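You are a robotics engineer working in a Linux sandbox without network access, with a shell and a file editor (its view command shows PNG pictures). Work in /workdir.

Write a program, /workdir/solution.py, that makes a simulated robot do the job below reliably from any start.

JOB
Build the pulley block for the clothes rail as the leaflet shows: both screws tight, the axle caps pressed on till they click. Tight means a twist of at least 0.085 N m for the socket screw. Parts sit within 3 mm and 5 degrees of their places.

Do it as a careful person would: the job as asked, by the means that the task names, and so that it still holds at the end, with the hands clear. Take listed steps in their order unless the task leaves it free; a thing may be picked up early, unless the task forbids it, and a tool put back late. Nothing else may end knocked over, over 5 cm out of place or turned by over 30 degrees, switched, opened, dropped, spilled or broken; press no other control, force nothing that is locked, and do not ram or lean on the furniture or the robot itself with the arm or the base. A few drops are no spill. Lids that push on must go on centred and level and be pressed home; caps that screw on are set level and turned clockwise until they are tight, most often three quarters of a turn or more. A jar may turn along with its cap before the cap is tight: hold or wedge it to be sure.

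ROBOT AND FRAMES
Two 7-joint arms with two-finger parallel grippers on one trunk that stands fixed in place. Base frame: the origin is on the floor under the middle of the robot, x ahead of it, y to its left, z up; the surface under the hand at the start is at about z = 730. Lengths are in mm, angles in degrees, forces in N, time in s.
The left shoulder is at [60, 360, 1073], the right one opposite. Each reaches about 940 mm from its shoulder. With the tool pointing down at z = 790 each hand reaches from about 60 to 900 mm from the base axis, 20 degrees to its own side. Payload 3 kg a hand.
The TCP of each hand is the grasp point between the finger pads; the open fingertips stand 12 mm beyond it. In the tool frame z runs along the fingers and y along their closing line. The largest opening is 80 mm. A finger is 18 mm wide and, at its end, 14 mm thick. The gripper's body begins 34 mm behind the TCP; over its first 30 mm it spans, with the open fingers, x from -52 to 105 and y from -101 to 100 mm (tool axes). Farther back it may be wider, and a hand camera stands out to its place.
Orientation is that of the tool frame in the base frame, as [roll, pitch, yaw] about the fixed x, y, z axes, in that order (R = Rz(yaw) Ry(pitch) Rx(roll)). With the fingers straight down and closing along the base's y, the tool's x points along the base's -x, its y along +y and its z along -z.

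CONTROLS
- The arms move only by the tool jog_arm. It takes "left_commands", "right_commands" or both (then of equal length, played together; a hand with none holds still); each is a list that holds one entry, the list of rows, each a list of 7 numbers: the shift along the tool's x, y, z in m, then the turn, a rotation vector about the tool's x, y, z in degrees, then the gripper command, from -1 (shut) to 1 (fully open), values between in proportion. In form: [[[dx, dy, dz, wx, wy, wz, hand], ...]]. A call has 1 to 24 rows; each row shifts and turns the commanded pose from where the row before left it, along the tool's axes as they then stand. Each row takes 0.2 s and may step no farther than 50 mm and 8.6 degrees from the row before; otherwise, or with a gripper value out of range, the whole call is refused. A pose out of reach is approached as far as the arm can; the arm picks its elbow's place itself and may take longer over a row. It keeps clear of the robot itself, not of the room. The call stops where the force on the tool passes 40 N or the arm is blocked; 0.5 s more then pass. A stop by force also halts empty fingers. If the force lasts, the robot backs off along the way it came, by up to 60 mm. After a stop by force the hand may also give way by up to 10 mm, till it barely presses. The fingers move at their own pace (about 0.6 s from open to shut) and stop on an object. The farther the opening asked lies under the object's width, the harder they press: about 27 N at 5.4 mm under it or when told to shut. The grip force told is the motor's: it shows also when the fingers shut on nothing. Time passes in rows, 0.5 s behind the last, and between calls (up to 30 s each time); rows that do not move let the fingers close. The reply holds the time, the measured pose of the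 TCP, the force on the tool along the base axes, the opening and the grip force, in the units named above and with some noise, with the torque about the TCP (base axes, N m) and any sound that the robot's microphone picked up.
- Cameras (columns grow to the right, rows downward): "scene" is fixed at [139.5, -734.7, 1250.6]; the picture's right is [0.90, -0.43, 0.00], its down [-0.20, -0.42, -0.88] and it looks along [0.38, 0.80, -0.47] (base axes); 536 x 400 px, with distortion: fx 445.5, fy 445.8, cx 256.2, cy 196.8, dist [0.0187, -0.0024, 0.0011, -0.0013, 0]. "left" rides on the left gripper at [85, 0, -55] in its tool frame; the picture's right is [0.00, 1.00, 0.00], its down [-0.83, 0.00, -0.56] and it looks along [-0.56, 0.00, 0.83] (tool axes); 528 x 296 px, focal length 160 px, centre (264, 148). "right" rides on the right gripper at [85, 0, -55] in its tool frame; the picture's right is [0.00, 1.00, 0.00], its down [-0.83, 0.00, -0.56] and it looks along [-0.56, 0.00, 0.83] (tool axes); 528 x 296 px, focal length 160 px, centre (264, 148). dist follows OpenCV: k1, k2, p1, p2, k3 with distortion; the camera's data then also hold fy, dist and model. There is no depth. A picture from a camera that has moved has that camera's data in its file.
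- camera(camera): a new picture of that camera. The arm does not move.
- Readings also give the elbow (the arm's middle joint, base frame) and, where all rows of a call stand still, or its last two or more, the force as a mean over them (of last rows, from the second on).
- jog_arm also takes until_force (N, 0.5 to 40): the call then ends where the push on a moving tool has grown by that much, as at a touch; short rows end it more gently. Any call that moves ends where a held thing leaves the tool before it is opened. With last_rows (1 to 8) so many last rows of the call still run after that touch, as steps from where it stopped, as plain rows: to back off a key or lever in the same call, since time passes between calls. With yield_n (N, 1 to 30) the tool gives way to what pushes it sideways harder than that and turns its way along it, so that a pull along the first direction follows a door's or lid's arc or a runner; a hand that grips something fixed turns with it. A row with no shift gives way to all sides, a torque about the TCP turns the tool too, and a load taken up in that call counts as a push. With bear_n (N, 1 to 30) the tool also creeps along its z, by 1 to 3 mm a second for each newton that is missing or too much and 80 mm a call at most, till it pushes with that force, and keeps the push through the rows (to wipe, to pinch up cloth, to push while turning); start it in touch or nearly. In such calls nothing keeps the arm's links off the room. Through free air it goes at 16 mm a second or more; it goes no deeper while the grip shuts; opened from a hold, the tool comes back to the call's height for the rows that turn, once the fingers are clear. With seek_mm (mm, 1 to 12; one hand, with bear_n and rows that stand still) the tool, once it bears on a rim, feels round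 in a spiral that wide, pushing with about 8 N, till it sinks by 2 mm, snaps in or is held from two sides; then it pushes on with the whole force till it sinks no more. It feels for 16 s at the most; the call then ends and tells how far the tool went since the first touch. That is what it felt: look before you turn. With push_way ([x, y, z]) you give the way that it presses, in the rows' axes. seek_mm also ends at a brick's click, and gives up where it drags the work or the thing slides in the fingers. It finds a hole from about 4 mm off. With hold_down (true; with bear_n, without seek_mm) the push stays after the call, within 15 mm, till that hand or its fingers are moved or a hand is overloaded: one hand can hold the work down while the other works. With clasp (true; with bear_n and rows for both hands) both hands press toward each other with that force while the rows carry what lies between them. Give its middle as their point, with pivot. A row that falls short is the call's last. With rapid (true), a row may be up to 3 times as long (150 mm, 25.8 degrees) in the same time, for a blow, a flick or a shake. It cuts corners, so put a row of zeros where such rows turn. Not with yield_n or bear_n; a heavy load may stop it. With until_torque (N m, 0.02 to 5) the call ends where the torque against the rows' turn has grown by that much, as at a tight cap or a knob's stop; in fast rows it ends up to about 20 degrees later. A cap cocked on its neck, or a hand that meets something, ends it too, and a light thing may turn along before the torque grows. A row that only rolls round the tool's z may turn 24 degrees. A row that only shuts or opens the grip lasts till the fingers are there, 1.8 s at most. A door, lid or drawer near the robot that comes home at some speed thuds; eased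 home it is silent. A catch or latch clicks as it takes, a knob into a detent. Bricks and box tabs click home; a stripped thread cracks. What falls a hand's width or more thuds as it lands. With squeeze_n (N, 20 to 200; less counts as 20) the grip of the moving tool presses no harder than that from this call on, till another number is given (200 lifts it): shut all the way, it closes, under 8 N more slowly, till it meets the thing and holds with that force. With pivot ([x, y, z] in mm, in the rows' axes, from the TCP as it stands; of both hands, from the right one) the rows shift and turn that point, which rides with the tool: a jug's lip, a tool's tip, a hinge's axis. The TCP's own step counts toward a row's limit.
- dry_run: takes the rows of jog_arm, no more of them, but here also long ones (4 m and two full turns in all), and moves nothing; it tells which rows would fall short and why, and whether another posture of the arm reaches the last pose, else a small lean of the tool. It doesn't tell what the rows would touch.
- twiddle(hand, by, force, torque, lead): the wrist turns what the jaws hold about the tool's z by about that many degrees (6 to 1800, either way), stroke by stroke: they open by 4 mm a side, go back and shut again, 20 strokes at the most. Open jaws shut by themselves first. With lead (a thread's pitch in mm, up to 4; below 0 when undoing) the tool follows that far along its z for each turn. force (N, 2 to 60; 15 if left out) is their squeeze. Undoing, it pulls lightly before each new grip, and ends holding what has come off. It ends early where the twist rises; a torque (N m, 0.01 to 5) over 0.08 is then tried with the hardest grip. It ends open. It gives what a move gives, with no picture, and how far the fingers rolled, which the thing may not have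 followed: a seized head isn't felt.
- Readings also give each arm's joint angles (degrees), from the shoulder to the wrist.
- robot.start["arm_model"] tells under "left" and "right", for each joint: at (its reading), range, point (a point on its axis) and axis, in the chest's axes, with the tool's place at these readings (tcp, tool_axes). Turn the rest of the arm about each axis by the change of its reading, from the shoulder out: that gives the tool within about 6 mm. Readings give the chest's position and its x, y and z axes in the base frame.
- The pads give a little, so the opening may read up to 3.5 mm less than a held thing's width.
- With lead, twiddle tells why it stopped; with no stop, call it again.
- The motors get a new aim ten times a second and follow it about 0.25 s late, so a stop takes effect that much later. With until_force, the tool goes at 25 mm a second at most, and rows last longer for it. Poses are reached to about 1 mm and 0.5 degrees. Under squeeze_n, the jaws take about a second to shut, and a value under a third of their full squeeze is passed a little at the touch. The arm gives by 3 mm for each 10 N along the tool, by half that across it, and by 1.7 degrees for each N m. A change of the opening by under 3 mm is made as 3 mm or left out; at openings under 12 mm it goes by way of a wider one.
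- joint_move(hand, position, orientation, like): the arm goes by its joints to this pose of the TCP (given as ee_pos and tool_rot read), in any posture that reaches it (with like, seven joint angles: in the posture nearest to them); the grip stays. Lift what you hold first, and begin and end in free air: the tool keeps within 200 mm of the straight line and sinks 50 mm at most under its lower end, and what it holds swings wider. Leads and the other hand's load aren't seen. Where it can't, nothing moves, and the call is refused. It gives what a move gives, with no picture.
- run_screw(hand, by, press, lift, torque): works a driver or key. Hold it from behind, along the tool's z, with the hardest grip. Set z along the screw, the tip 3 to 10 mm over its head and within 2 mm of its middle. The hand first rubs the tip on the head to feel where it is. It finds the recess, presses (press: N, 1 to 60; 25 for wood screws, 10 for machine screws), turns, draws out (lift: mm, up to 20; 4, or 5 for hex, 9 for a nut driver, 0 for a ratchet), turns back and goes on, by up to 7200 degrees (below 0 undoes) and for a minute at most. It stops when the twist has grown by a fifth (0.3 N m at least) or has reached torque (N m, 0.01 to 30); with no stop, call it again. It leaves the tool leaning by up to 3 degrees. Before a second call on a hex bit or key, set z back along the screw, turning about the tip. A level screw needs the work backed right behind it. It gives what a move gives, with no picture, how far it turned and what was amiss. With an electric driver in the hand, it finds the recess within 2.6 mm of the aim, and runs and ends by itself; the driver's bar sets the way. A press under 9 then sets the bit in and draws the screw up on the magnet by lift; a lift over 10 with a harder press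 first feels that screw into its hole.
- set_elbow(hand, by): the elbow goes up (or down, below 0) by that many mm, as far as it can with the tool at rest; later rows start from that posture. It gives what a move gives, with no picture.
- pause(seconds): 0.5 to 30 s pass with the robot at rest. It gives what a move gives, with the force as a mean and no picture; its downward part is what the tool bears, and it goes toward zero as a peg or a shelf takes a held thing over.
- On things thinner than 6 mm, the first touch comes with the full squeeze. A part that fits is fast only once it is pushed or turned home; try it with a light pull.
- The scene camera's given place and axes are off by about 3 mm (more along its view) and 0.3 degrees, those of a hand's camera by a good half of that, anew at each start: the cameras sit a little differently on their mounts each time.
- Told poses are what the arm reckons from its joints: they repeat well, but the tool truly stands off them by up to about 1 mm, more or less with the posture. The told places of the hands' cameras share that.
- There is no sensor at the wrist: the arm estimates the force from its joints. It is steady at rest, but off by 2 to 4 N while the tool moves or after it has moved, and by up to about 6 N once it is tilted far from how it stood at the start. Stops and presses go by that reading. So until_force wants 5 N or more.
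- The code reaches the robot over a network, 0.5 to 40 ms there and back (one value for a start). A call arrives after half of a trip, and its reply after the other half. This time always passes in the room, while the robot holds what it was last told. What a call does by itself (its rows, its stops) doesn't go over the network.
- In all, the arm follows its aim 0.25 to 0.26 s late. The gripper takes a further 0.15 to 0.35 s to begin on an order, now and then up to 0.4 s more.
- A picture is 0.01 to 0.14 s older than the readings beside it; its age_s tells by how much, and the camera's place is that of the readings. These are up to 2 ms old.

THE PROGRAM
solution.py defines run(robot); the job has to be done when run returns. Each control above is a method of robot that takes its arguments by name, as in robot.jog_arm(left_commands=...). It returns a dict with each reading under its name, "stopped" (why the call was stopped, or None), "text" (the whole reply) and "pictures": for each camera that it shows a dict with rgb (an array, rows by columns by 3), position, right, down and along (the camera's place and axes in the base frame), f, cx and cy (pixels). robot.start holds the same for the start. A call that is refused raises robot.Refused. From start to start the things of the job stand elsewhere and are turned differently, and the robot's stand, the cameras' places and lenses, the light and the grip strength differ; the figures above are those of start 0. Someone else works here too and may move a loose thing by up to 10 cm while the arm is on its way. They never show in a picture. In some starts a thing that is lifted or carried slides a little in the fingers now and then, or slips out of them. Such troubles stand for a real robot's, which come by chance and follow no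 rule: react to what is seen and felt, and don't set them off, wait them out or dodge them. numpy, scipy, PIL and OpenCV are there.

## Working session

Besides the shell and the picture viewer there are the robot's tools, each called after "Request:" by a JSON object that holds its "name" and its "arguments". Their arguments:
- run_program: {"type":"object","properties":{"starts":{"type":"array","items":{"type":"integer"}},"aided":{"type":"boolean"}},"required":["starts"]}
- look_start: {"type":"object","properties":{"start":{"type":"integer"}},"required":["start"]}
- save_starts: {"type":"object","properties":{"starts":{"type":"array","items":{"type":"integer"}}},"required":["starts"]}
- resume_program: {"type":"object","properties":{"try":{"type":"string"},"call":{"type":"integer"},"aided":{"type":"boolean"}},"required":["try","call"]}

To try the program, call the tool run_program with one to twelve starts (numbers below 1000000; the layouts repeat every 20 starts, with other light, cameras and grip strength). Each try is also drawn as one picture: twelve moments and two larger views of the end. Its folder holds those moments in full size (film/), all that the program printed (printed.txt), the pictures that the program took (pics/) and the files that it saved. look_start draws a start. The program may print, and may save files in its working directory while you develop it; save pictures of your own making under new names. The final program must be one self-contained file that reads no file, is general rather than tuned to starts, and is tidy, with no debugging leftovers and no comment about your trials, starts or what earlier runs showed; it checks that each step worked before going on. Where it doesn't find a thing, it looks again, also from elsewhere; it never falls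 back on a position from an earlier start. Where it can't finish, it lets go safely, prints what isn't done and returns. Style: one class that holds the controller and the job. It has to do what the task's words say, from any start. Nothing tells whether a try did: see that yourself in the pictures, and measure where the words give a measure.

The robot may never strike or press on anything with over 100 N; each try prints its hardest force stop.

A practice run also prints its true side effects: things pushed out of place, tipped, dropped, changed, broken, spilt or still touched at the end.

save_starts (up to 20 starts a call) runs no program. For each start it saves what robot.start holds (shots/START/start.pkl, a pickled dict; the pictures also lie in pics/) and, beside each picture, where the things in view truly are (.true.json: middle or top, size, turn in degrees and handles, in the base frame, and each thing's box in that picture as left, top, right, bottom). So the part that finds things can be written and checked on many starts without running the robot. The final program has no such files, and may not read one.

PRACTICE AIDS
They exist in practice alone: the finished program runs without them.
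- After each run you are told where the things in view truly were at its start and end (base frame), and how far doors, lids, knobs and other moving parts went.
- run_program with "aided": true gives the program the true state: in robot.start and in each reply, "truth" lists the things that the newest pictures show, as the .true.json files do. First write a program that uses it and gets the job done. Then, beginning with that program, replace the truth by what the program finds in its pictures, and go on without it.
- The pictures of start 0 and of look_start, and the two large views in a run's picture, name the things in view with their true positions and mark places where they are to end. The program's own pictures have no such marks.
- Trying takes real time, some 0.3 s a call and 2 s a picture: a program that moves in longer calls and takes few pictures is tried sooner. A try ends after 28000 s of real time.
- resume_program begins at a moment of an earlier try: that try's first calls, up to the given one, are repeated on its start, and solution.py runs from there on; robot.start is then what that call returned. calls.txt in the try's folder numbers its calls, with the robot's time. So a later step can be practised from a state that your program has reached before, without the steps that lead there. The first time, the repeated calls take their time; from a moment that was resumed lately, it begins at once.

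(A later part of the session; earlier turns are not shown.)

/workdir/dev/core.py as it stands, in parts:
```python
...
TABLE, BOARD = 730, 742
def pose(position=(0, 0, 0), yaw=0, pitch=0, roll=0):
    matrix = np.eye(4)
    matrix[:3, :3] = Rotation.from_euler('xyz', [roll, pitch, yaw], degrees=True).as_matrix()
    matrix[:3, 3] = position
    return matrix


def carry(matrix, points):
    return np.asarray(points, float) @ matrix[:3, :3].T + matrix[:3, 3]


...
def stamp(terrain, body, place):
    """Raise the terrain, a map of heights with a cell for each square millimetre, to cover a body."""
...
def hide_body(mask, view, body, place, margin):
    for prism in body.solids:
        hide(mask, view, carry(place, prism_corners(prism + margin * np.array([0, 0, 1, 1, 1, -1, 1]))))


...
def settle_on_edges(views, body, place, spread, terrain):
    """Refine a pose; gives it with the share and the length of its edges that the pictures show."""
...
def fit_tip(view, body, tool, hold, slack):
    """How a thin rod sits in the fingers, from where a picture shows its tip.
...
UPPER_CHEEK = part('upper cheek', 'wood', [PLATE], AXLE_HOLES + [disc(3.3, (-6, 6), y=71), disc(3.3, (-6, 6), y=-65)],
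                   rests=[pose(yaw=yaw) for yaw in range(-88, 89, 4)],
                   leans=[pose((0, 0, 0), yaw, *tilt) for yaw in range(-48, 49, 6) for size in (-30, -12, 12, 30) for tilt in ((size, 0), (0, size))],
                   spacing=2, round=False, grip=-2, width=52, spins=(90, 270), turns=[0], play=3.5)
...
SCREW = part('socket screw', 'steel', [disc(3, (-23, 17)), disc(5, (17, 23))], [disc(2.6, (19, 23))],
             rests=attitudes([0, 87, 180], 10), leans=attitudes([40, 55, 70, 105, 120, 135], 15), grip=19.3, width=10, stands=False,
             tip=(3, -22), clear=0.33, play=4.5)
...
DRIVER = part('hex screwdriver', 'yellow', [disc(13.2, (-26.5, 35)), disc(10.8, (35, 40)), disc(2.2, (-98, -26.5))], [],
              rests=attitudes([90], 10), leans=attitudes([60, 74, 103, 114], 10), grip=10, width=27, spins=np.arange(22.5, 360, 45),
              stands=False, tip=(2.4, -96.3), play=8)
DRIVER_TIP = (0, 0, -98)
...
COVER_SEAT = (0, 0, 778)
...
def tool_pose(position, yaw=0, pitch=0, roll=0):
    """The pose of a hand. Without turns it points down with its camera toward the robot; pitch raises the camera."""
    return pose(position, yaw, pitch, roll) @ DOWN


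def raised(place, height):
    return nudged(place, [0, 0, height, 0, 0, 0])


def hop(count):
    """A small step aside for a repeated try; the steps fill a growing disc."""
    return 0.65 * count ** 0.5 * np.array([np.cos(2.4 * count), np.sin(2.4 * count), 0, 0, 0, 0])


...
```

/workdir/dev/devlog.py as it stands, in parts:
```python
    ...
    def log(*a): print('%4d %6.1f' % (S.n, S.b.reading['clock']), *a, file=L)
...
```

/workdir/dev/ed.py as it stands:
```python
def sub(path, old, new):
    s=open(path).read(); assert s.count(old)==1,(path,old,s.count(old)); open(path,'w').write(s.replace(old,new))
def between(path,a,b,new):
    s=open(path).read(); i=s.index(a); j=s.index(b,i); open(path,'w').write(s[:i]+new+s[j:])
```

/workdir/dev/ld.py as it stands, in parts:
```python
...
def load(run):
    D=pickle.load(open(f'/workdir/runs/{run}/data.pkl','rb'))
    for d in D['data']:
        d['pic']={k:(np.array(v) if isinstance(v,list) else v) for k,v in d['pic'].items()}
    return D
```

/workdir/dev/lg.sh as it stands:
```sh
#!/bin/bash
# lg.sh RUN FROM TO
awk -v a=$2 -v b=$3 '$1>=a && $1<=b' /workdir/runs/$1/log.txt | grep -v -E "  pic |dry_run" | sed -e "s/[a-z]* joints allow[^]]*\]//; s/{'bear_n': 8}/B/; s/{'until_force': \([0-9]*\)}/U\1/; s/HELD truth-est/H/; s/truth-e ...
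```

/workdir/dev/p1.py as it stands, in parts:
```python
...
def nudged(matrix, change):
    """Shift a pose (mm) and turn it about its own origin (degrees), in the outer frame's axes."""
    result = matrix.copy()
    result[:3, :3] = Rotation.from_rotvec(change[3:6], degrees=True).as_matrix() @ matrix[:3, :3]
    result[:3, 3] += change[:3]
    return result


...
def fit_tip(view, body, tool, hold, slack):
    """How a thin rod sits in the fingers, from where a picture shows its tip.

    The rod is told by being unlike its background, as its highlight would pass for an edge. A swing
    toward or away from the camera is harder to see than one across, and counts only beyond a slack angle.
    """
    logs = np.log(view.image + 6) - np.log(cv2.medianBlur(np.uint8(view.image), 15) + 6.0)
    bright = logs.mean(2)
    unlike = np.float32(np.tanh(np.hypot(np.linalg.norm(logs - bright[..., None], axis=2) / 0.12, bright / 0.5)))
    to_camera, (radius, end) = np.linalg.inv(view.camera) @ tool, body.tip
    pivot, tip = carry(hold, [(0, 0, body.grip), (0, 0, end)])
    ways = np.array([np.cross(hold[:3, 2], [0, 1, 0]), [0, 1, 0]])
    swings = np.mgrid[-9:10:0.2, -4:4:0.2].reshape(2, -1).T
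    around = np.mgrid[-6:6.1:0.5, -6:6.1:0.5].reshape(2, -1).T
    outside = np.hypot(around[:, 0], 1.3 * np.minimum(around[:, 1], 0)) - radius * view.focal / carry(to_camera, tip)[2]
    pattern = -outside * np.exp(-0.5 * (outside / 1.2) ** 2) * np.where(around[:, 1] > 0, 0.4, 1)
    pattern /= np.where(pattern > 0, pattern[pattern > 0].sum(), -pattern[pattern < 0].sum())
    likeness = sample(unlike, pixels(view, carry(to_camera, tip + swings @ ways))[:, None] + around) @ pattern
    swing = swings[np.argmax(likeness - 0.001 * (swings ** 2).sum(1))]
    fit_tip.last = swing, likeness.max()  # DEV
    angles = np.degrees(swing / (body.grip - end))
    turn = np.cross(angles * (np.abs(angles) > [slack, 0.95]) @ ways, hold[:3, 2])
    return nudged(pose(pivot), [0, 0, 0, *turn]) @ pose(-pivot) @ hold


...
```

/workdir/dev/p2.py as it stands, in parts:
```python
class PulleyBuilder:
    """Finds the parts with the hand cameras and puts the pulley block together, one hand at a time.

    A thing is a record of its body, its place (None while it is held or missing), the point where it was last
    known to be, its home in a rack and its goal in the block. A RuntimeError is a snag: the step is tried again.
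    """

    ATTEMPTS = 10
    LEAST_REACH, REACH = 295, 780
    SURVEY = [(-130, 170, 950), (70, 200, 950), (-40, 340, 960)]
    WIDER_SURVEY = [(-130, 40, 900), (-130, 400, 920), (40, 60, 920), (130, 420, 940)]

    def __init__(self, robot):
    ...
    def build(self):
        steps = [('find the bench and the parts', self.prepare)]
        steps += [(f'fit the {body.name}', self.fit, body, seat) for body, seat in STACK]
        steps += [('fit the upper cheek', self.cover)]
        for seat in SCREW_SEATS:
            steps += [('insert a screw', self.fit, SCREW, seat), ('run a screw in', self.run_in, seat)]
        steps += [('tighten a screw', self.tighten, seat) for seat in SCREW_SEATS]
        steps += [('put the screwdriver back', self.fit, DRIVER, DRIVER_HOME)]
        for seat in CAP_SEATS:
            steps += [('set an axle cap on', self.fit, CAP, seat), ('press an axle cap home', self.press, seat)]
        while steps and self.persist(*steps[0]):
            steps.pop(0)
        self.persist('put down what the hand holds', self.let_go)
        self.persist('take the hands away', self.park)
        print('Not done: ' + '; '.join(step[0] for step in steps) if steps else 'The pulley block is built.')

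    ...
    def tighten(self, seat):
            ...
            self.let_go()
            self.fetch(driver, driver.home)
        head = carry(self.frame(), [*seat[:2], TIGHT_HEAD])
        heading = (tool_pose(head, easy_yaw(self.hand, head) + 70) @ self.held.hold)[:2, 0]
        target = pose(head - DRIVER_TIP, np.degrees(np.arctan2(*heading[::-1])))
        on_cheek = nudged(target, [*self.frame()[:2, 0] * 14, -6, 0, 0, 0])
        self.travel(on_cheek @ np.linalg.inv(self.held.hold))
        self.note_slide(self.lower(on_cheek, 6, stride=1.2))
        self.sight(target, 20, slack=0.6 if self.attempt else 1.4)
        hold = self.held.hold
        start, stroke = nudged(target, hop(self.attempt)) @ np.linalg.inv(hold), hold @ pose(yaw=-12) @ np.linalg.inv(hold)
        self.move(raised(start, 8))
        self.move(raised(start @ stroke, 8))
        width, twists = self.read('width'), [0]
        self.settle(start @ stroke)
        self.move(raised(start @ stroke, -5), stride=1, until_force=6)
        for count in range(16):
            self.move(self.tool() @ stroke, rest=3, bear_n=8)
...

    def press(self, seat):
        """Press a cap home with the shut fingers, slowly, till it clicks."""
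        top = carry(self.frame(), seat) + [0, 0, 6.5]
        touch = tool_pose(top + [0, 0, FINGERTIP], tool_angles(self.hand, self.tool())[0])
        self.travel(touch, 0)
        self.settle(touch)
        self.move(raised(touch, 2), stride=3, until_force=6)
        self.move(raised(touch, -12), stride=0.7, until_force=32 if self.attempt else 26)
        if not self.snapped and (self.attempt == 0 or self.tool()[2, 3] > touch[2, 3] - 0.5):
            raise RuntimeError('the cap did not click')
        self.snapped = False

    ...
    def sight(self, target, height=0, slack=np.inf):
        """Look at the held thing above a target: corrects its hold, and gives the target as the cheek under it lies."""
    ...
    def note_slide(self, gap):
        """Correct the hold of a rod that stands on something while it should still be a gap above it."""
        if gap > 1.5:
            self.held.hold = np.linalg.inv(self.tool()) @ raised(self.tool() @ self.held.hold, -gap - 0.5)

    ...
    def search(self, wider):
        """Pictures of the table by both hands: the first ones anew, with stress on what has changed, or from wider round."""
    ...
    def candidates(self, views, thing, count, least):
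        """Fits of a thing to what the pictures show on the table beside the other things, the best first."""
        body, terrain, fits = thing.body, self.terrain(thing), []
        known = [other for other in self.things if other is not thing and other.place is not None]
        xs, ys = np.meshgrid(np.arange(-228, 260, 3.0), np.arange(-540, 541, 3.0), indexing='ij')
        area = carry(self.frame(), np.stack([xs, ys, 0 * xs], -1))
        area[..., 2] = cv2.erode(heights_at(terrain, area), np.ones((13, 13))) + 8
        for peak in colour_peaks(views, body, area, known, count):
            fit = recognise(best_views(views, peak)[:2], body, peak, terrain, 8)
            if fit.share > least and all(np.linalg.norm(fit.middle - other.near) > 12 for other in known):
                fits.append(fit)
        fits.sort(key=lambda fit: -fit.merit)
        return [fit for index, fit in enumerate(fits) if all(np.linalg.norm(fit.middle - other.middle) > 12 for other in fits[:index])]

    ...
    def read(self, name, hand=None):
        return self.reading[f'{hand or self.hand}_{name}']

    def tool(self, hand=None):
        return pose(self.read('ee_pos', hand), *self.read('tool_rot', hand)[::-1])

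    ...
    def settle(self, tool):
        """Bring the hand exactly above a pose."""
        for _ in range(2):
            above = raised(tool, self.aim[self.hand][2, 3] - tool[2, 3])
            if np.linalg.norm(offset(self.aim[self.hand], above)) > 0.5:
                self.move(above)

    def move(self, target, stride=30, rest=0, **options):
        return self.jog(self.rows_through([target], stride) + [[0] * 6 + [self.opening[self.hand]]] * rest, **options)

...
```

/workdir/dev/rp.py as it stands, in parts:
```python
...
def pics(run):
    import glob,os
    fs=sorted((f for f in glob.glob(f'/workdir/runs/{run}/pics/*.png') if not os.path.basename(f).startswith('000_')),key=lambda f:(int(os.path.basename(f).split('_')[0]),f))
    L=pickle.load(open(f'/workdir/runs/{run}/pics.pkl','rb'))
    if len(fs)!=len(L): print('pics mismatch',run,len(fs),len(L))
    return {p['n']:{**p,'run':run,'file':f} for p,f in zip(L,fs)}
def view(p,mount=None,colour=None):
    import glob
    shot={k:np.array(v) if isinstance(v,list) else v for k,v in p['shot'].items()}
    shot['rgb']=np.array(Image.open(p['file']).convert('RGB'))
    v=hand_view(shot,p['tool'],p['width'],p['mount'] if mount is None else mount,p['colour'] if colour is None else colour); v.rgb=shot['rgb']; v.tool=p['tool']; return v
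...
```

View /workdir/start0/pics/000_scene.png

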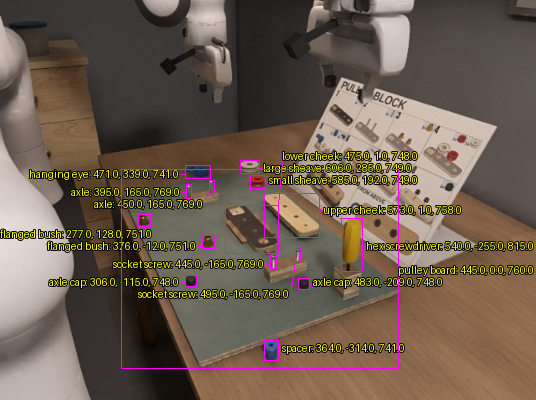

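```bash
cd /workdir/dev; ./lg.sh 025_start160 243 268 190 | cut -d' ' -f2,4- | head -44; python3 - <<'E'
from rp import *
P=pics('025_start160')
for n in sorted(P):
    if 230<n<290: print(n,[(t['name'][:7],t['centre'],t['tilt']) for t in P[n]['truth'] if t['name'] in('spacer','upper cheek')])
E
```

```text
243 FIND right socket screw
244 r 7 [461.6 -162.5 821.1] [174.1 -0.1 -0.2] F [-0.7, -0.3, -0.2] w 23.5 
246 r 14 [499.7 -130.6 821.6] [84.2 -0.1 0.1] F [0.4, -0.2, 0.6] w 23.5 
247 confirm 2 socket screw [494.5 -164.9 768.9] moved [0.4 -0.4 -0.1] share 0.63 merit 5.3 T [0.5 -0.1 0.1] tilt 0 yaw -90
247 TAKE right socket screw 
249 r 4 [494.6 -165.3 814.4] [75.1 -0.1 0. ] F [1.2, 0.6, -0.6] w 23.5 
250 confirm 1 socket screw [494.3 -164.3 768.8] moved [-0.2 0.6 -0.1] share 0.57 merit 2.9 T [0.7 -0.7 0.2] tilt 0 yaw -90
251 r 1 [494. -164.4 814.4] [75.1 -0.1 0. ] F [1.2, -0.1, -0.9] w 23.5 
252 r 6 U7 [494.2 -164.8 793.2] [74.6 -0.1 0. ] F [-0.6, -1.5, 1.5] w 23.5 
253 r 2 [494.1 -164.8 793.3] [74.6 -0.1 0. ] F [-0.6, -1.5, 1.5] w 8.8 
253 ways 760 ('cost 1', ([74.9, -0. , 0. ]), ([89.9, -0. , 0. ]), 'lean 0')
253 INSERT right 
253 SIGHT right 
254 r 1 [493.7 -164.8 820.9] [74.6 -0.1 0.1] F [0.4, -0.4, -0.7] w 8.8 H [0.3 -0.5 0.4] tilt 1 yaw -90 
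255 r 13 [474.7 70.7 850.7] [89.8 -0.2 0.1] F [1.0, 0.3, -1.3] w 8.8 H [0.3 -0. 0.6] tilt 1 yaw -75 
256 tip socket screw [0.6 0. ] 0.49 slack inf lean 0.1 T [0.3 -0. 0.6] tilt 1 yaw -75
256 host [0.1 0. -0.2]
257 r 1 [474.4 70.8 839.7] [89.8 -0.2 0.1] F [0.2, -0.5, 0.9] w 8.8 H [0.6 -0.1 0.6] tilt 1 yaw -75 
258 r 1 [474.6 70.6 839.9] [89.7 -0.2 0.1] F [0.4, -0.5, 0.8] w 8.8 H [0.4 0.1 0.4] tilt 1 yaw -75 
259 r 1 [474.6 70.7 839.9] [89.7 -0.2 0.1] F [0.3, -0.5, 0.8] w 8.8 H [0.4 -0. 0.4] tilt 1 yaw -75 
260 r 24 U5 [474.5 70.2 815.6] [89.8 -0.2 0.1] F [-0.1, -0.3, 0.3] w 8.8 H [0.5 -0.5 0.7] tilt 1 yaw -75 
261 r 22 U5 [475.1 70.2 796.4] [89.7 -0.2 -0.1] F [1.0, -0.2, 0.3] w 8.8 H [-0.1 -0.5 -0.1] tilt 0 yaw -74 STOP
262 r 2 [475.1 70.2 796.3] [89.7 -0.2 -0.1] F [0.8, 0.0, 0.2] w 18.8 
262 CHECK_SEATED right socket screw (0, 71, 772.5)
263 r 1 [474.3 69.5 820.7] [89.7 -0.2 -0.1] F [-0.6, 0.4, 0.4] w 18.8 
264 r 3 [475. 70.5 820.9] [89.7 -0.2 -0.1] F [0.2, -0.6, -0.7] w 18.8 
265 confirm 1 socket screw [474.8 70.9 772.5] moved [0.2 0.4 -0. ] share 0.57 merit 2.5 T [0.2 -0.9 -0.5] tilt 0 yaw -74
265 RUN_IN right (0, 71, 772.5)
266 r 18 [475.2 71. 818.1] [211.1 0.1 0.3] F [-0.7, 0.3, -1.6] w 18.8 
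267 r 5 U7 [474.4 71.2 798.4] [211.1 0.1 0.3] F [-0.6, -1.0, -0.1] w 18.8 
268 r 22 [474.7 71. 798.7] [211.7 -0. 0.2] F [-0.1, -1.0, 0.1] w 19.7 
235 [('upper c', [475.0, 2.0, 778.0], 0), ('spacer', [475.0, -66.0, 761.0], 0)]
237 [('upper c', [475.0, 2.0, 778.0], 0), ('spacer', [475.0, -66.0, 761.0], 0)]
239 [('upper c', [475.0, 2.0, 778.0], 0), ('spacer', [475.0, -66.0, 761.0], 0)]
241 [('upper c', [475.0, 2.0, 778.0], 0), ('spacer', [475.0, -66.0, 761.0], 0)]
243 [('upper c', [475.0, 2.0, 778.0], 0), ('spacer', [475.0, -66.0, 761.0], 0)]
245 [('upper c', [475.0, 2.0, 778.0], 0), ('spacer', [475.0, -66.0, 761.0], 0)]
247 [('upper c', [475.0, 2.0, 778.0], 0), ('spacer', [475.0, -66.0, 761.0], 0)]
250 [('upper c', [475.0, 2.0, 778.0], 0), ('spacer', [475.0, -66.0, 761.0], 0)]
256 [('upper c', [475.0, 2.0, 778.0], 0), ('spacer', [475.0, -66.0, 761.0], 0)]
265 [('upper c', [475.0, 1.0, 779.0], 0), ('spacer', [477.0, -77.0, 764.0], 90)]
284 [('upper c', [474.0, 3.0, 778.0], 0), ('spacer', [475.0, -76.0, 763.0], 90)]
286 [('upper c', [474.0, 3.0, 778.0], 0), ('spacer', [475.0, -76.0, 763.0], 90)]
288 [('upper c', [474.0, 3.0, 778.0], 0), ('spacer', [475.0, -76.0, 763.0], 90)]
```

```bash
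cd /workdir/dev; cat > t_head3.py <<'E'
from rp import *
import glob,re,os,sys
for d in sorted(sum((glob.glob('../runs/'+a+'*') for a in sys.argv[1:]),[])):
    run=os.path.basename(d); L=open(d+'/log.txt').read().split('\n'); P=None
    idx=[i for i,l in enumerate(L) if 'TIGHTEN' in l]
    for i in idx:
        seg=[]
        for l in L[i+1:]:
            if 'TIGHTEN' in l or 'RETURN_DRIVER' in l or ' FIT ' in l: break
            seg.append(l)
        h=[k for k,l in enumerate(seg) if ' host ' in l]
        if not h or not any('bear' in l for l in seg[h[-1]:]): continue
        P=P or pics(run); n=int(seg[h[-1]].split()[0]); p=P[n]
        seat=(0,71) if '71' in L[i].split('(')[1][:7] else (0,-65)
        js=[l for l in seg[h[-1]:] if 'jog' in l and ('until' in l or 'bear' in l)]
        def vec(l): 
            a=re.findall(r'\[([^]]*)\]',l); return np.array(a[0].split(),float),np.array(a[1].split(),float)
        T=[tool_pose(vec(l)[0],*vec(l)[1]) for l in js]
        ok=not any('SNAG' in l for l in seg)
        V=view(p); hold=p['held'][1]
        slack=float(re.search(r'slack (\S+)',[l for l in seg if ' tip ' in l][-1]).group(1))
        H=fit_tip(V,DRIVER,p['tool'],hold,slack); sw=fit_tip.last[0]; H0=fit_tip(V,DRIVER,p['tool'],hold,0)
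        place=p['frame']@pose((*seat,767)); ter=np.full((1100,1400),TABLE,np.float32); stamp(ter,UPPER_CHEEK,p['frame']@pose(COVER_SEAT))
        hide_body(V.clear,V,DRIVER,p['tool']@H,1)
        fit=settle_on_edges([V],SCREW,place,[1,1,0,0,0,0],ter)
        tip=np.mean([carry(t@H,DRIVER_TIP) for t in T[:4]],0); R=p['tool'][:3,:3]
        z=[t[2,3] for t in T]; host=re.search(r'host (\[.*\])',seg[h[-1]])[1]; hv=np.array(host.strip('[]').split(),float)*[1,1,0]
        f=lambda v:'%4.1f %4.1f'%tuple(v[:2])
        print(run[-3:],'%3d'%seat[1],'OK ' if ok else 'bad','| head',f((fit.place-place)[:3,3]@R),'| host',f(hv@R),'| tip',f((tip-place[:3,3])@R),'| sw',f(sw),'applied',f(carry(H,DRIVER_TIP)-carry(hold,DRIVER_TIP)),'| z',' '.join('%.1f'%v for v in (np.array(z[1:7])-z[0])))
E
python3 t_head3.py 025
```

```text
156  71 OK  | head -0.0  0.0 | host -0.2 -0.1 | tip -0.7 -0.2 | sw  1.8  1.6 applied  0.0  0.0 | z -1.6 -1.5 -1.5
156 -65 bad | head -0.1  0.0 | host -0.3  0.3 | tip  0.5 -1.0 | sw  0.8  0.6 applied  0.0  0.0 | z -0.1 -0.1 0.0 -0.1 -0.1 -0.1
156 -65 bad | head -0.1  0.6 | host -0.2  0.4 | tip -0.3 -1.3 | sw  0.0  0.4 applied  0.0  0.0 | z -0.1 -0.1 -0.1 0.2 0.2 0.2
156 -65 OK  | head -0.1  0.1 | host  0.0  0.4 | tip -0.1  1.4 | sw  1.6  0.2 applied  1.6  0.0 | z 0.0 0.2
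157  71 OK  | head  0.4 -0.0 | host  0.8  0.4 | tip  0.5 -0.2 | sw  0.2  1.2 applied  0.0  0.0 | z -0.2 -3.9 -3.9
157 -65 OK  | head -0.1  0.1 | host  0.3  0.3 | tip -0.1  0.3 | sw  0.4  1.2 applied  0.0  0.0 | z -3.6 -3.6
158  71 OK  | head  0.5 -0.5 | host  0.0 -0.4 | tip  1.1 -0.4 | sw  1.4 -2.0 applied  0.0 -2.0 | z -0.1 -3.7 -3.7
158 -65 OK  | head  0.0 -0.1 | host  0.3 -0.1 | tip  0.4  0.3 | sw  1.0  0.2 applied  0.0  0.0 | z 0.0 0.0
159  71 bad | head -0.2  0.1 | host  0.2 -0.2 | tip -0.1 -1.5 | sw  0.0  3.2 applied -0.0  3.3 | z -0.3 -0.2 -0.2 -0.2 -0.2 -0.2
159  71 bad | head  0.2 -0.1 | host  0.2 -0.4 | tip -0.8 -2.4 | sw -1.0 -1.6 applied  0.0  0.0 | z 0.1 0.1 0.1 0.1 0.1 0.1
159  71 OK  | head  0.2 -0.0 | host  0.1 -0.3 | tip  0.3 -0.5 | sw  0.0 -1.8 applied  0.0 -1.8 | z -0.1 -2.7 -2.7 -2.7 -2.7
159 -65 bad | head -0.3  0.1 | host  0.1  0.3 | tip -0.0 -1.1 | sw  0.6  0.0 applied  0.0  0.0 | z 0.0 0.0 0.0 0.0 0.0 0.0
159 -65 bad | head -0.2  0.1 | host  0.2  0.4 | tip -0.9 -1.3 | sw  0.8  0.2 applied  0.0  0.0 | z 0.0 0.0 -0.2 -0.2 -0.2 0.0
159 -65 bad | head -0.4  0.1 | host -0.0  0.2 | tip  0.6 -1.0 | sw  0.4 -0.4 applied  0.0  0.0 | z -0.1 -0.2 -0.2 0.0 0.1 0.1
159 -65 bad | head -0.3  0.1 | host  0.1  0.2 | tip  0.7 -2.2 | sw  0.6  0.8 applied  0.0  0.0 | z -0.4 -0.4 -0.4 -0.2 -0.2 -0.2
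159 -65 OK  | head -0.2  0.4 | host  0.1  0.3 | tip -1.2  0.2 | sw  0.6  1.0 applied  0.0  0.0 | z 0.0 0.0 -0.1 -0.1
161  71 bad | head  0.0 -0.2 | host -0.3  0.2 | tip -0.1 -1.1 | sw -1.2 -1.4 applied  0.0  0.0 | z -0.1 -0.1 -0.1 -0.1 -0.1 -0.2
161  71 bad | head  0.1 -0.3 | host -0.4  0.1 | tip -0.9 -0.8 | sw -1.2 -1.0 applied -1.2  0.0 | z 0.0 0.2 0.2 0.2 0.1 -0.1
161  71 OK  | head  0.0 -0.1 | host -0.5  0.2 | tip  0.9  0.0 | sw -0.6 -0.8 applied  0.0  0.0 | z -3.8 -3.8 -3.8
161 -65 OK  | head -0.1  0.2 | host  0.2 -0.0 | tip  0.6  0.6 | sw -0.6  0.0 applied  0.0  0.0 | z 0.0 0.2 0.2
163  71 OK  | head -0.0 -0.4 | host  0.2 -0.2 | tip  0.8 -0.6 | sw  0.6 -0.2 applied  0.0  0.0 | z -1.3 -1.2 -1.2 -1.4 -3.7 -3.7
163 -65 OK  | head -0.3 -0.3 | host  0.3 -0.5 | tip -0.7 -0.3 | sw  0.6 -0.4 applied  0.0  0.0 | z 0.0 0.0 -0.9 -2.6 -2.6
164  71 OK  | head -0.1 -0.1 | host  0.5 -0.2 | tip  0.5 -0.8 | sw  1.4  1.4 applied  0.0  0.0 | z -0.2 -1.2 -1.2 -3.7 -3.7 -3.7
164 -65 bad | head -0.2  0.8 | host -0.1  0.6 | tip  0.8 -0.3 | sw  0.4  1.2 applied  0.0  0.0 | z 0.0 -0.1 -0.1 -0.1 -0.1 -0.1
164 -65 OK  | head -0.4  0.2 | host -0.1  0.6 | tip -0.9 -0.4 | sw  0.8  0.8 applied  0.0  0.0 | z -0.1 -0.1 -1.5 -3.6 -3.5 -3.5
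165  71 OK  | head  0.2 -0.4 | host  0.5 -0.3 | tip -0.3 -0.5 | sw  1.8 -1.0 applied  0.0  0.0 | z -2.2 -2.3 -2.3
165 -65 bad | head -0.2  0.0 | host  0.0 -0.1 | tip  0.7 -1.2 | sw  1.4 -1.0 applied  0.0  0.0 | z -0.1 0.1 0.1 0.1 0.2 0.2
165 -65 bad | head -0.3 -0.1 | host  0.2 -0.1 | tip -0.8 -1.0 | sw  1.8 -0.8 applied  1.8  0.0 | z -0.1 -0.2 -0.1 -0.1 -0.1 -0.1
165 -65 bad | head -0.2 -0.1 | host  0.1 -0.2 | tip  0.6 -0.6 | sw -0.2 -0.8 applied  0.0  0.0 | z -0.1 -0.1 -0.1 0.0 0.0 0.0
165 -65 bad | head -0.2 -0.2 | host  0.1 -0.2 | tip  0.6 -2.1 | sw  0.6 -1.0 applied  0.0  0.0 | z 0.0 -0.1 -0.1 -0.1 0.1 0.1
165 -65 OK  | head -0.2  0.1 | host -0.1 -0.1 | tip -0.4  1.0 | sw  0.2 -0.8 applied  0.0  0.0 | z 0.1 0.0 -0.2 -2.6 -2.5 -2.5
166  71 bad | head  0.1 -0.8 | host  0.4 -0.8 | tip -0.8 -1.4 | sw  0.0 -1.2 applied  0.0  0.0 | z -0.1 -0.1 -0.1 -0.1 -0.1 -0.1
166  71 OK  | head  0.3 -0.5 | host  0.3 -0.6 | tip  0.7 -0.4 | sw  0.2  0.0 applied  0.0  0.0 | z -3.6 -3.6 -3.5 -3.5
166 -65 OK  | head -0.1  0.3 | host -0.6  0.3 | tip -0.2  0.1 | sw  0.2  0.2 applied  0.0  0.0 | z -2.5 -2.5 -2.5
```

```bash
cd /workdir/dev; python3 - <<'E'
s=open('t_head3.py').read()
i=s.index("        print(run[-3:]")
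s=s[:i]+'''        tips=np.array([(carry(t@hold,DRIVER_TIP)-place[:3,3])@R for t in T[:7]])
        D.append(dict(run=run,ok=ok,head=((fit.place-place)[:3,3]@R)[:2],host=(hv@R)[:2],tips=tips,sw=sw,z=np.array(z[:7])-z[0],seat=seat[1]))
import pickle; pickle.dump(D,open('/tmp/heads.pkl','wb'))
'''
open('t_head4.py','w').write(s.replace("for d in sorted","D=[]\nfor d in sorted"))
E
python3 t_head4.py 025 024 019; python3 - <<'E'
import pickle,numpy as np
from scipy.optimize import minimize
np.set_printoptions(precision=2,suppress=True,linewidth=200)
D=pickle.load(open('/tmp/heads.pkl','rb')); ok=np.array([d['ok'] for d in D]); print(len(D),ok.sum())
H=np.array([d['head'] for d in D]); Ho=np.array([d['host'] for d in D]); S=np.array([d['sw'] for d in D])
for name,T in ('first',np.array([d['tips'][0,:2] for d in D])),('mean4',np.array([d['tips'][:4,:2].mean(0) for d in D])),('1..',np.array([d['tips'][1:,:2].mean(0) for d in D])):
    def err(p): return T+S*p[:2]-p[2]*H-p[3]*Ho+p[4:6]
    def nll(p):
        r=np.linalg.norm(err(p),axis=1); q=1/(1+np.exp((r-p[6])/abs(p[7]))); q=.01+.98*q
        return -np.log(np.where(ok,q,1-q)).sum()
    r=min((minimize(nll,[a,a,.5,0,0,0,1.2,.3],method='Powell') for a in (0,.5,1)),key=lambda r:r.fun); print(name,r.x,'nll %.1f'%r.fun)
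print(np.array([d['tips'][:7,:2]-d['tips'][0,:2] for d in D if len(d['tips'])==7 and not d['ok']]).mean(0).T)
print(np.array([d['tips'][:7,:2]-d['tips'][0,:2] for d in D if len(d['tips'])==7 and not d['ok']]).std(0).T)
E
```

```text
74 40
first [ 0.48  0.95  1.33  0.49  0.73 -1.27  2.24  0.  ] nll 9.9
mean4 [ 0.52  0.68  0.77  0.54  1.16 -5.64  6.55  0.04] nll 9.8
1.. [ 0.81  0.51  0.65  0.68  0.47 -7.63  8.53  0.13] nll 9.4
[[ 0.    0.08  0.23  0.28  0.35  0.44  0.47]
 [ 0.   -0.65 -0.97 -1.1  -1.14 -1.18 -1.14]]
[[0.   0.31 0.42 0.61 0.61 0.74 0.85]
 [0.   0.27 0.35 0.52 0.54 0.68 0.72]]<stdin>:9: RuntimeWarning: overflow encountered in exp
```

```bash
cd /workdir/dev; python3 - <<'E'
s=open('t_head4.py').read()
s=s.replace("        D.append(","        u=[l for l in seg[:h[-1]] if 'until_force' in l and 'HELD' in l][-1]; cheek=carry(tool_pose(vec(u)[0],*vec(u)[1])@hold,DRIVER_TIP)[2]-784\n        print(run[-3:],'OK ' if ok else 'bad','%4.1f |'%cheek,' '.join('%4.1f'%(790-carry(t@hold,DRIVER_TIP)[2]) for t in T[:9]))\n        D.append(")
open('t_head5.py','w').write(s)
E
python3 t_head5.py 025 | paste - - | cut -c1-150
```

```text
156 OK  -0.5 |  2.6  4.2  4.1  4.1	156 bad -0.2 | -0.0  0.1  0.1 -0.0  0.1  0.1  0.1  0.1  0.1
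156 bad -0.3 |  0.2  0.3  0.3  0.3 -0.0 -0.0 -0.0 -0.0 -0.0	156 OK  -0.3 |  3.7  3.7  3.5
157 OK   0.0 | -0.0  0.2  3.9  3.9	157 OK  -0.2 |  0.4  4.0  4.0
158 OK   0.0 | -0.0  0.1  3.7  3.7	158 OK  -0.1 |  3.5  3.5  3.5
159 bad  0.2 | -0.4 -0.0 -0.2 -0.2 -0.2 -0.2 -0.2 -0.1 -0.1	159 bad  0.1 | -0.0 -0.1 -0.1 -0.1 -0.1 -0.1 -0.1 -0.1 -0.1
159 OK   0.2 |  0.9  1.0  3.6  3.6  3.6  3.6	159 bad -0.1 |  0.2  0.2  0.2  0.2  0.2  0.2  0.2  0.1  0.1
159 bad -0.1 |  0.1  0.1  0.1  0.3  0.3  0.3  0.1 -0.0 -0.0	159 bad -0.2 |  0.1  0.2  0.3  0.3  0.1 -0.0 -0.0 -0.0 -0.0
159 bad -0.2 |  0.2  0.6  0.6  0.6  0.4  0.4  0.4  0.4  0.3	159 OK  -0.0 |  3.8  3.8  3.8  3.9  3.9
161 bad -0.1 |  0.2  0.3  0.3  0.3  0.3  0.3  0.4  0.4  0.4	161 bad -0.3 |  0.3  0.3  0.1  0.1  0.1  0.2  0.4  0.4  0.4
161 OK  -0.3 |  0.2  4.0  4.0  4.0	161 OK  -0.5 |  4.2  4.2  4.0  4.0
163 OK   0.1 | -0.0  1.3  1.2  1.2  1.4  3.7  3.7  3.8	163 OK   0.1 |  1.2  1.2  1.2  2.1  3.8  3.8
164 OK  -0.3 |  0.2  0.4  1.4  1.4  3.9  3.9  3.9  4.0  4.0	164 bad -0.5 |  0.4  0.4  0.5  0.5  0.5  0.5  0.5  0.4  0.4
164 OK  -0.3 |  0.4  0.5  0.5  1.9  4.0  3.9  3.9  3.8  3.9	165 OK   0.0 |  1.4  3.6  3.7  3.7
165 bad  0.0 |  0.2  0.3  0.1  0.1  0.1 -0.0 -0.0 -0.0 -0.0	165 bad  0.0 | -0.0  0.1  0.2  0.1  0.1  0.1  0.1  0.1  0.1
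165 bad  0.0 | -0.0  0.1  0.1  0.1 -0.0 -0.0 -0.0 -0.0 -0.0	165 bad -0.1 |  0.1  0.1  0.2  0.2  0.2 -0.0 -0.0  0.0 -0.0
165 OK  -0.1 |  1.2  1.1  1.2  1.4  3.8  3.7  3.7	166 bad -0.1 |  0.1  0.2  0.2  0.2  0.2  0.2  0.2  0.2  0.2
166 OK  -0.3 |  0.3  3.9  3.9  3.8  3.8	166 OK  -0.1 |  1.5  4.0  4.0  4.0
```

```bash
cd /workdir/dev; cat > e7.py <<'E'
from ed import *
between('p2.py', "        self.sight(target, 20, slack=0.6 if self.attempt else 1.4)\n", "    def press(self", '''        self.screw_down(self.sight(target, 20, slack=0.6 if self.attempt else 1.4))

    def screw_down(self, target):
        """Turn the driver in short strokes, steering its tip round on the screw's head till it sinks into the socket."""
        hold, width, twists = self.held.hold, self.read('width'), [0]
        stroke = hold @ pose(yaw=-12) @ np.linalg.inv(hold)
        start = target @ np.linalg.inv(hold)
        self.move(raised(start, 8))
        self.settle(start)
        self.move(raised(start, -5), stride=1, until_force=6)
        for count in range(17):
            miss = carry(target, DRIVER_TIP) - carry(self.tool() @ hold, DRIVER_TIP)
            depth = miss[2]
            twists.append(self.read('moment')[2] if depth > 2.5 and count else 0)
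            if depth > 5.5 or (count > 8 and depth < 0.8):
                raise RuntimeError('the driver missed the socket')
            if depth > 2.5 and (np.mean(twists[-2:]) > 0.28 or self.read('width') > width + 0.7):
                self.move(self.tool() @ hold @ pose(yaw=6) @ np.linalg.inv(hold), rest=1)
                return
            steer = np.r_[miss[:2], 0, 0, 0, 0] + hop(count // 2 * (1 + self.attempt % 3))
            self.move(nudged(self.tool() @ stroke, steer * (depth < 0.8)), rest=3, bear_n=8)
        raise RuntimeError('the screw is not tight yet')

''')
sub('p2.py', "-gap - 0.5)", "-gap - 0.2)")
sub('p1.py', "    turn = np.cross(angles * (np.abs(angles) > [slack, 0.95]) @ ways, hold[:3, 2])", "    turn = np.cross(angles * [abs(angles[0]) > slack, abs(swing[1]) > 0.7] @ ways, hold[:3, 2])")
E
python3 e7.py; s=159; n=$(grep -E "axle cap slipped" ../runs/025_start$s/log.txt | head -1 | awk '{print $1}'); ./lg.sh 025_start$s $((n-6)) 9999 190 | cut -d' ' -f2,4- | grep -E "rec|confirm|SNAG|ways|SWEEP|SET_DOWN|INSERT|U[0-9]|SEARCH|sight|^[0-9]+ [lr] 2 " | sed -e 's/axle cap//; s/moved \[[^]]*\]//; s/moved//; s/\[(.*)\] T/T/; s/RuntimeError//; s/recognise/rec/; s/confirm/con/; s/share //; s/merit //; s/F \[[^]]*\]//' | head -60
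```

```text
566 con 1  [421.5 68.7 748.4]  0.51 2.4 T [-0.5 -1.7 -0.4] tilt 0 yaw 48
566 con 3  [420.7 68.4 748.6]  0.67 7.8 T [0.3 -1.4 -0.6] tilt 0 yaw 48
568 l 8 U7 [421.7 68.2 759.3] [0. -10.1 -0.2]  w 32.5 
569 l 2 [421.9 68.3 759.4] [-0.1 -9.9 -0. ]  w 17.8 
569 ways 712 ('cost 22', ([0., -10., 0.]), ([-45., -10., 0.]), 'lean 0')
569 INSERT left 
570 l 2 [422.4 68.8 811.4] [0. -9.9 -0. ]  w 17.8 H [-0.2 -0.8 -0.3] tilt 0 yaw 48 
571 SNAG ('the  slipped from the fingers')
575 con 2  [478. 21.7 791.9]  0.09 -3.6 T [-2. 52.3 -0.9] tilt 0 yaw -112
575 rec 2  [459.2 35.7 790. ]  lean 117 0.14 -2.5 T [16.8 38.3 1. ] tilt 0 yaw -112
575 rec 2  [352.3 -27.7 751.3]  lean 90 0.09 -2.2 T [123.7 101.7 39.7] tilt 0 yaw -112
575 rec 2  [318.8 87.4 751.3]  lean 90 0.10 -1.7 T [157.2 -13.4 39.7] tilt 0 yaw -112
575 rec 2  [252.4 -8.4 736.5]  0.24 -0.4 T [223.6 82.4 54.5] tilt 0 yaw -112
575 rec 2  [353.8 -11.6 751.3]  lean 90 0.06 -2.6 T [122.2 85.6 39.7] tilt 0 yaw -112
575 rec 2  [343.4 -17.8 751.2]  lean 90 0.07 -2.6 T [132.6 91.8 39.8] tilt 0 yaw -112
575 rec 2  [317.3 85.8 751.3]  lean 90 0.09 -1.8 T [158.7 -11.8 39.7] tilt 0 yaw -112
575 SEARCH left 
590 rec 2  [472.8 158.2 771.3]  lean 156 0.42 1.3 T [3.2 -84.2 19.7] tilt 0 yaw -112
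590 rec 2  [476.6 159.7 772.3]  lean 156 0.38 0.9 T [-0.6 -85.7 18.7] tilt 0 yaw -112
590 rec 2  [463.5 152.1 774. ]  lean 90 0.45 1.7 T [12.5 -78.1 17. ] tilt 0 yaw -112
590 rec 2  [439.5 232.2 753.3]  lean 67 0.25 -0.5 T [36.5 -158.2 37.7] tilt 0 yaw -112
590 rec 2  [546.8 -186.2 792.1]  lean 59 0.12 -1.4 T [-70.8 260.2 -1.1] tilt 0 yaw -112
590 rec 2  [449.4 231.9 753.3]  lean 66 0.22 -0.7 T [26.6 -157.9 37.7] tilt 0 yaw -112
596 rec 2  [463.4 151.6 771.5]  0.48 3.1 T [12.6 -77.6 19.5] tilt 0 yaw -112
599 con 1  [461.9 151.5 771.5]  0.41 1.2 T [14.1 -77.5 19.5] tilt 0 yaw -112
599 con 3  [462.5 151.4 772. ]  0.47 3.6 T [13.5 -77.4 19. ] tilt 0 yaw -112
601 l 6 U7 [462.3 153.1 784.9] [-90.1 15.3 -0.2]  w 31.9 
602 l 2 [462.4 153.1 784.9] [-90.1 15.3 -0.2]  w 0.0 
603 l 2 [462.4 153.1 784.9] [-90.1 15.3 -0.2]  w 31.9 
603 SNAG ('the fingers closed to 0 mm on the ')
604 l 2 [462.4 153.2 818.8] [-90.1 15.3 -0.2]  w 31.9 
608 rec 2  [475.4 152.7 773.6]  lean 90 0.41 1.9 T [0.6 -78.7 17.4] tilt 0 yaw -112
608 rec 2  [404.3 236.8 751.2]  lean 90 0.32 0.2 T [71.7 -162.8 39.8] tilt 0 yaw -112
608 rec 2  [251.9 166.2 736.5]  0.31 0.1 T [224.1 -92.2 54.5] tilt 0 yaw -112
608 rec 2  [266.6 169.9 751.2]  lean 153 0.32 0.1 T [209.4 -95.9 39.8] tilt 0 yaw -112
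608 rec 2  [279.3 169.9 748.5]  lean 180 0.24 -0.5 T [196.7 -95.9 42.5] tilt 0 yaw -112
608 rec 2  [460.6 160.8 773.7]  lean 90 0.28 -0.3 T [15.4 -86.8 17.3] tilt 0 yaw -112
608 rec 2  [252. 190.7 736.5]  0.36 0.4 T [224. -116.7 54.5] tilt 0 yaw -112
615 rec 2  [251.6 192.4 744. ]  lean 70 0.17 -2.0 T [224.4 -118.4 47. ] tilt 0 yaw -112
615 SEARCH right 
630 rec 2  [473.9 158.8 771.8]  lean 157 0.41 1.3 T [2.1 -84.8 19.2] tilt 0 yaw -112
630 rec 2  [475.4 159.3 771.7]  lean 157 0.39 1.0 T [0.6 -85.3 19.3] tilt 0 yaw -112
630 rec 2  [534.5 -183.7 753.4]  lean 63 0.17 -1.0 T [-58.5 257.7 37.6] tilt 0 yaw -112
630 rec 2  [464. 152.5 773.9]  lean 90 0.45 1.7 T [12. -78.5 17.1] tilt 0 yaw -112
630 rec 2  [433.8 233.2 752.3]  lean 110 0.18 -0.9 T [42.2 -159.2 38.7] tilt 0 yaw -112
630 rec 2  [447.7 233. 752.3]  lean 111 0.19 -0.9 T [28.3 -159. 38.7] tilt 0 yaw -112
634 rec 2  [470. 152.9 770.3]  lean 25 0.44 2.1 T [6. -78.9 20.7] tilt 0 yaw -112
634 ways 0 []
634 SWEEP left 
636 l 10 U7 [492.1 159.7 779.5] [3. -0.1 -0. ]  w 0.0 STOP
637 l 1 U11 [492.2 159.8 779.4] [3.5 0. -0.1]  w 0.0 
638 l 19 U10 [486.9 159.6 779.6] [3.5 -0. -0. ]  w 0.0 STOP
643 rec 2  [461. 148.7 771.2]  0.47 2.8 T [14. -74.7 19.8] tilt 0 yaw -111
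643 ways 0 []
643 ways 0 []
643 SWEEP left 
645 l 7 U7 [490.2 155.7 779.5] [-87.9 0.2 -0.1]  w 0.0 STOP
646 l 19 U10 [413.8 154.6 778.1] [-87.9 -0.3 0.1]  w 0.0 
651 rec 2  [402.9 155.7 751.3]  lean 90 0.12 -2.8 T [72.1 -81.7 39.7] tilt 0 yaw -110
651 rec 2  [240.9 273.8 739.3]  lean 90 0.38 0.7 T [234.1 -199.8 51.7] tilt 0 yaw -110
```

```bash
cd /workdir/dev; ./lg.sh 025_start159 570 574 200; python3 - <<'E'
from rp import *
P=pics('025_start159')
last=None
for n in sorted(P):
    if n>560:
        t=[(t['centre'],t['tilt']) for t in P[n]['truth'] if t['name']=='axle cap']
        if len(t)>1 and t!=last: print(n,P[n]['hand'],t); last=t
E
cat rp.py | head -30; grep -E "SNAG|SEARCH" ../runs/025_start159/log.txt | tail -12 | cut -c1-100
```

```text
 570 987.7 l 2 [422.4 68.8 811.4] [0. -9.9 -0. ] F [0.3, 2.0, -0.7] w 17.8 H [-0.2 -0.8 -0.3] tilt 0 yaw 48 
 571 989.6 l 10 [464.6 34. 821.4] [-35.2 -10. 0.1] F [0.8, 2.0, -2.1] w 0.0 H [12.3 39.3 -19.3] tilt 0 yaw -112 STOP
 571 989.6 SNAG RuntimeError('the axle cap slipped from the fingers')
 571 989.6 FIT left axle cap (0, -25, 792)
 571 989.6 FIND left axle cap
 572 991.2 l 5 [484.3 6.7 833.6] [-53.9 -0. 0.3] F [0.3, 1.8, -1.0] w 0.0 heard: thud
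 574 994.6 l 14 [434.7 14.4 833.1] [-143.8 -0. 0.2] F [1.0, 0.7, -0.9] w 0.0 
562 left [([421.0, 67.0, 748.0], 0), ([476.0, 74.0, 791.0], 0)]
573 left [([115.0, 6.0, 146.0], 0), ([476.0, 74.0, 791.0], 0)]
630 left [([114.0, 6.0, 146.0], 0), ([476.0, 74.0, 791.0], 0)]
632 left [([115.0, 6.0, 146.0], 0), ([476.0, 74.0, 791.0], 0)]
641 left [([115.0, 6.0, 146.0], 0), ([475.0, 74.0, 791.0], 0)]
675 left [([114.0, 6.0, 146.0], 0), ([475.0, 74.0, 791.0], 0)]
679 right [([115.0, 6.0, 146.0], 0), ([475.0, 74.0, 791.0], 0)]
from core import *
import pickle, time
from PIL import Image
np.set_printoptions(suppress=True, precision=1, linewidth=200)
BODY={b.name:b for b in (LOWER_CHEEK,UPPER_CHEEK,AXLE,SCREW,BUSH,LARGE_SHEAVE,SMALL_SHEAVE,SPACER,CAP,EYE,DRIVER)}
def pics(run):
    import glob,os
    fs=sorted((f for f in glob.glob(f'/workdir/runs/{run}/pics/*.png') if not os.path.basename(f).startswith('000_')),key=lambda f:(int(os.path.basename(f).split('_')[0]),f))
    L=pickle.load(open(f'/workdir/runs/{run}/pics.pkl','rb'))
    if len(fs)!=len(L): print('pics mismatch',run,len(fs),len(L))
    return {p['n']:{**p,'run':run,'file':f} for p,f in zip(L,fs)}
def view(p,mount=None,colour=None):
    import glob
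    shot={k:np.array(v) if isinstance(v,list) else v for k,v in p['shot'].items()}
    shot['rgb']=np.array(Image.open(p['file']).convert('RGB'))
    v=hand_view(shot,p['tool'],p['width'],p['mount'] if mount is None else mount,p['colour'] if colour is None else colour); v.rgb=shot['rgb']; v.tool=p['tool']; return v
def terrain(p,without=None):
    t=np.full((1100,1400),TABLE,np.float32); stamp(t,FIXTURES,p['frame'])
    for n,pl in p['things']:
        if pl is not None and not (without is not None and np.linalg.norm(pl[:3,3]-without[1][:3,3])<4 and n==without[0]): stamp(t,BODY[n],pl)
    return t
def overlay(V,items,k=3,gamma=.7):
    im=cv2.resize(V.rgb,None,fx=k,fy=k,interpolation=cv2.INTER_CUBIC); im=(255*(im/255.)**gamma).astype(np.uint8)
    for body,T in items:
        e=drawn_edges(V,body,np.linalg.inv(V.camera)@T)
        for u in (e.spots+.5)*k-.5:
            if 0<=u[0]<im.shape[1] and 0<=u[1]<im.shape[0]: cv2.circle(im,tuple(np.round(u*16).astype(int)),10,(255,0,255),-1,cv2.LINE_AA,4)
    return im[::-1,::-1].copy()
def crop(V,items,c,k,h,w):
    im=overlay(V,items,k); u=pixels(V,carry(np.linalg.inv(V.camera),[c]))[0]; x,y=(528-u[0])*k,(296-u[1])*k
 575  994.6 SEARCH left 
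 603 1040.0 SNAG RuntimeError('the fingers closed to 0 mm on the axle cap')
 615 1064.8 SEARCH right 
 659 1142.2 SNAG RuntimeError('the hand met something on its way down')
 668 1155.6 SEARCH left 
 692 1196.6 SNAG RuntimeError('the hand met something on its way down')
 701 1210.6 SEARCH left 
 734 1269.1 SEARCH left 
 773 1341.7 SEARCH right 
 822 1434.4 SNAG RuntimeError('the axle cap does not come to stand upright')
 827 1440.5 SEARCH left 
 860 1502.7 SNAG TimeoutError('dev limit')
```

```bash
cd /workdir/dev; ./lg.sh 019_start122 217 228 150; grep -h "out of reach" ../runs/0{19,21,24,25}*/log.txt | grep jog | sed -e 's/F \[.*as the arm can//' | grep -v "other arm" | awk '{$1="";$2="";print}' | cut -c1-220 | awk 'NR%8==1' | head -12
```

```text
 217 327.4 confirm 1 hanging eye [474.7 35.7 761.3] moved [-0.1 -0.7 0.3] share 0.70 merit 7.0 T [0.3 0.3 -0.3] tilt 0 yaw -90
 217 327.4 FIT right spacer (0, -65, 761)
 217 327.4 FIND right spacer
 218 328.1 r 1 [474.6 21.2 814.3] [89.8 0.3 -0.1] F [0.1, 2.5, 1.4] w 39.7 
 219 331.3 r 13 [306.7 -256.4 798.1] [90.5 0.1 -0.1] F [1.3, 2.3, 0.5] w 39.7 
 221 334.2 r 12 [341. -282.3 798.4] [15.9 0.3 0.1] F [-1.5, 1.5, 0.5] w 39.7 
 222 334.2 recognise 2 spacer [307. -291.6 752.8] moved share 0.67 merit 6.8 [(90, 0.5), (90, 0.4), (90, 0.1)] T [-0. 0.6 0.2] tilt 0 yaw 124
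 222 334.2 TAKE right spacer 
 224 337.9 r 13 [307.2 -291.4 786.9] [89.8 0.1 -0.1] F [0.3, 1.0, 0.1] w 33.8 
 225 337.9 confirm 1 spacer [307.2 -292. 752.6] moved [0.1 -0.4 -0.2] share 0.69 merit 5.0 T [-0.2 1. 0.4] tilt 0 yaw 124
 225 337.9 confirm 3 spacer [307.1 -291.6 752.5] moved [0.1 0.1 -0.3] share 0.69 merit 8.8 T [-0.1 0.6 0.5] tilt 0 yaw 124
 226 339.7 r 6 U7 [306.8 -291.9 763.1] [89.8 0.1 -0.1] F [0.6, 1.2, 0.9] w 33.8 
 227 341.0 r 2 [306.8 -292. 763.1] [90.3 0.2 -0.1] F [0.5, 1.2, 0.9] w 19.2 
 227 341.0 ways 225 ('cost 1', ([90., -0., 0.]), ([90., -0., 0.]), 'lean 0')
 227 341.0 INSERT right 
 227 341.0 SIGHT right 
 228 341.9 r 2 [306.7 -291.3 794.9] [90.3 0.1 -0.1] F [-0.6, 2.4, 1.6] w 19.2 H [-0.7 0.8 0.4] tilt 0 yaw 124 
  jog l 12 [805.5 60.5 943.6] [-132.1 -0. 0.4] : row 10 (row 10: the arm is stretched; short by 6.0 m
  jog r 1 [ 266.8 -175. 795.5] [68.6 0.1 -0.2] : row 1 (row 1: joint 4 at its end (1 is at the shoul
```

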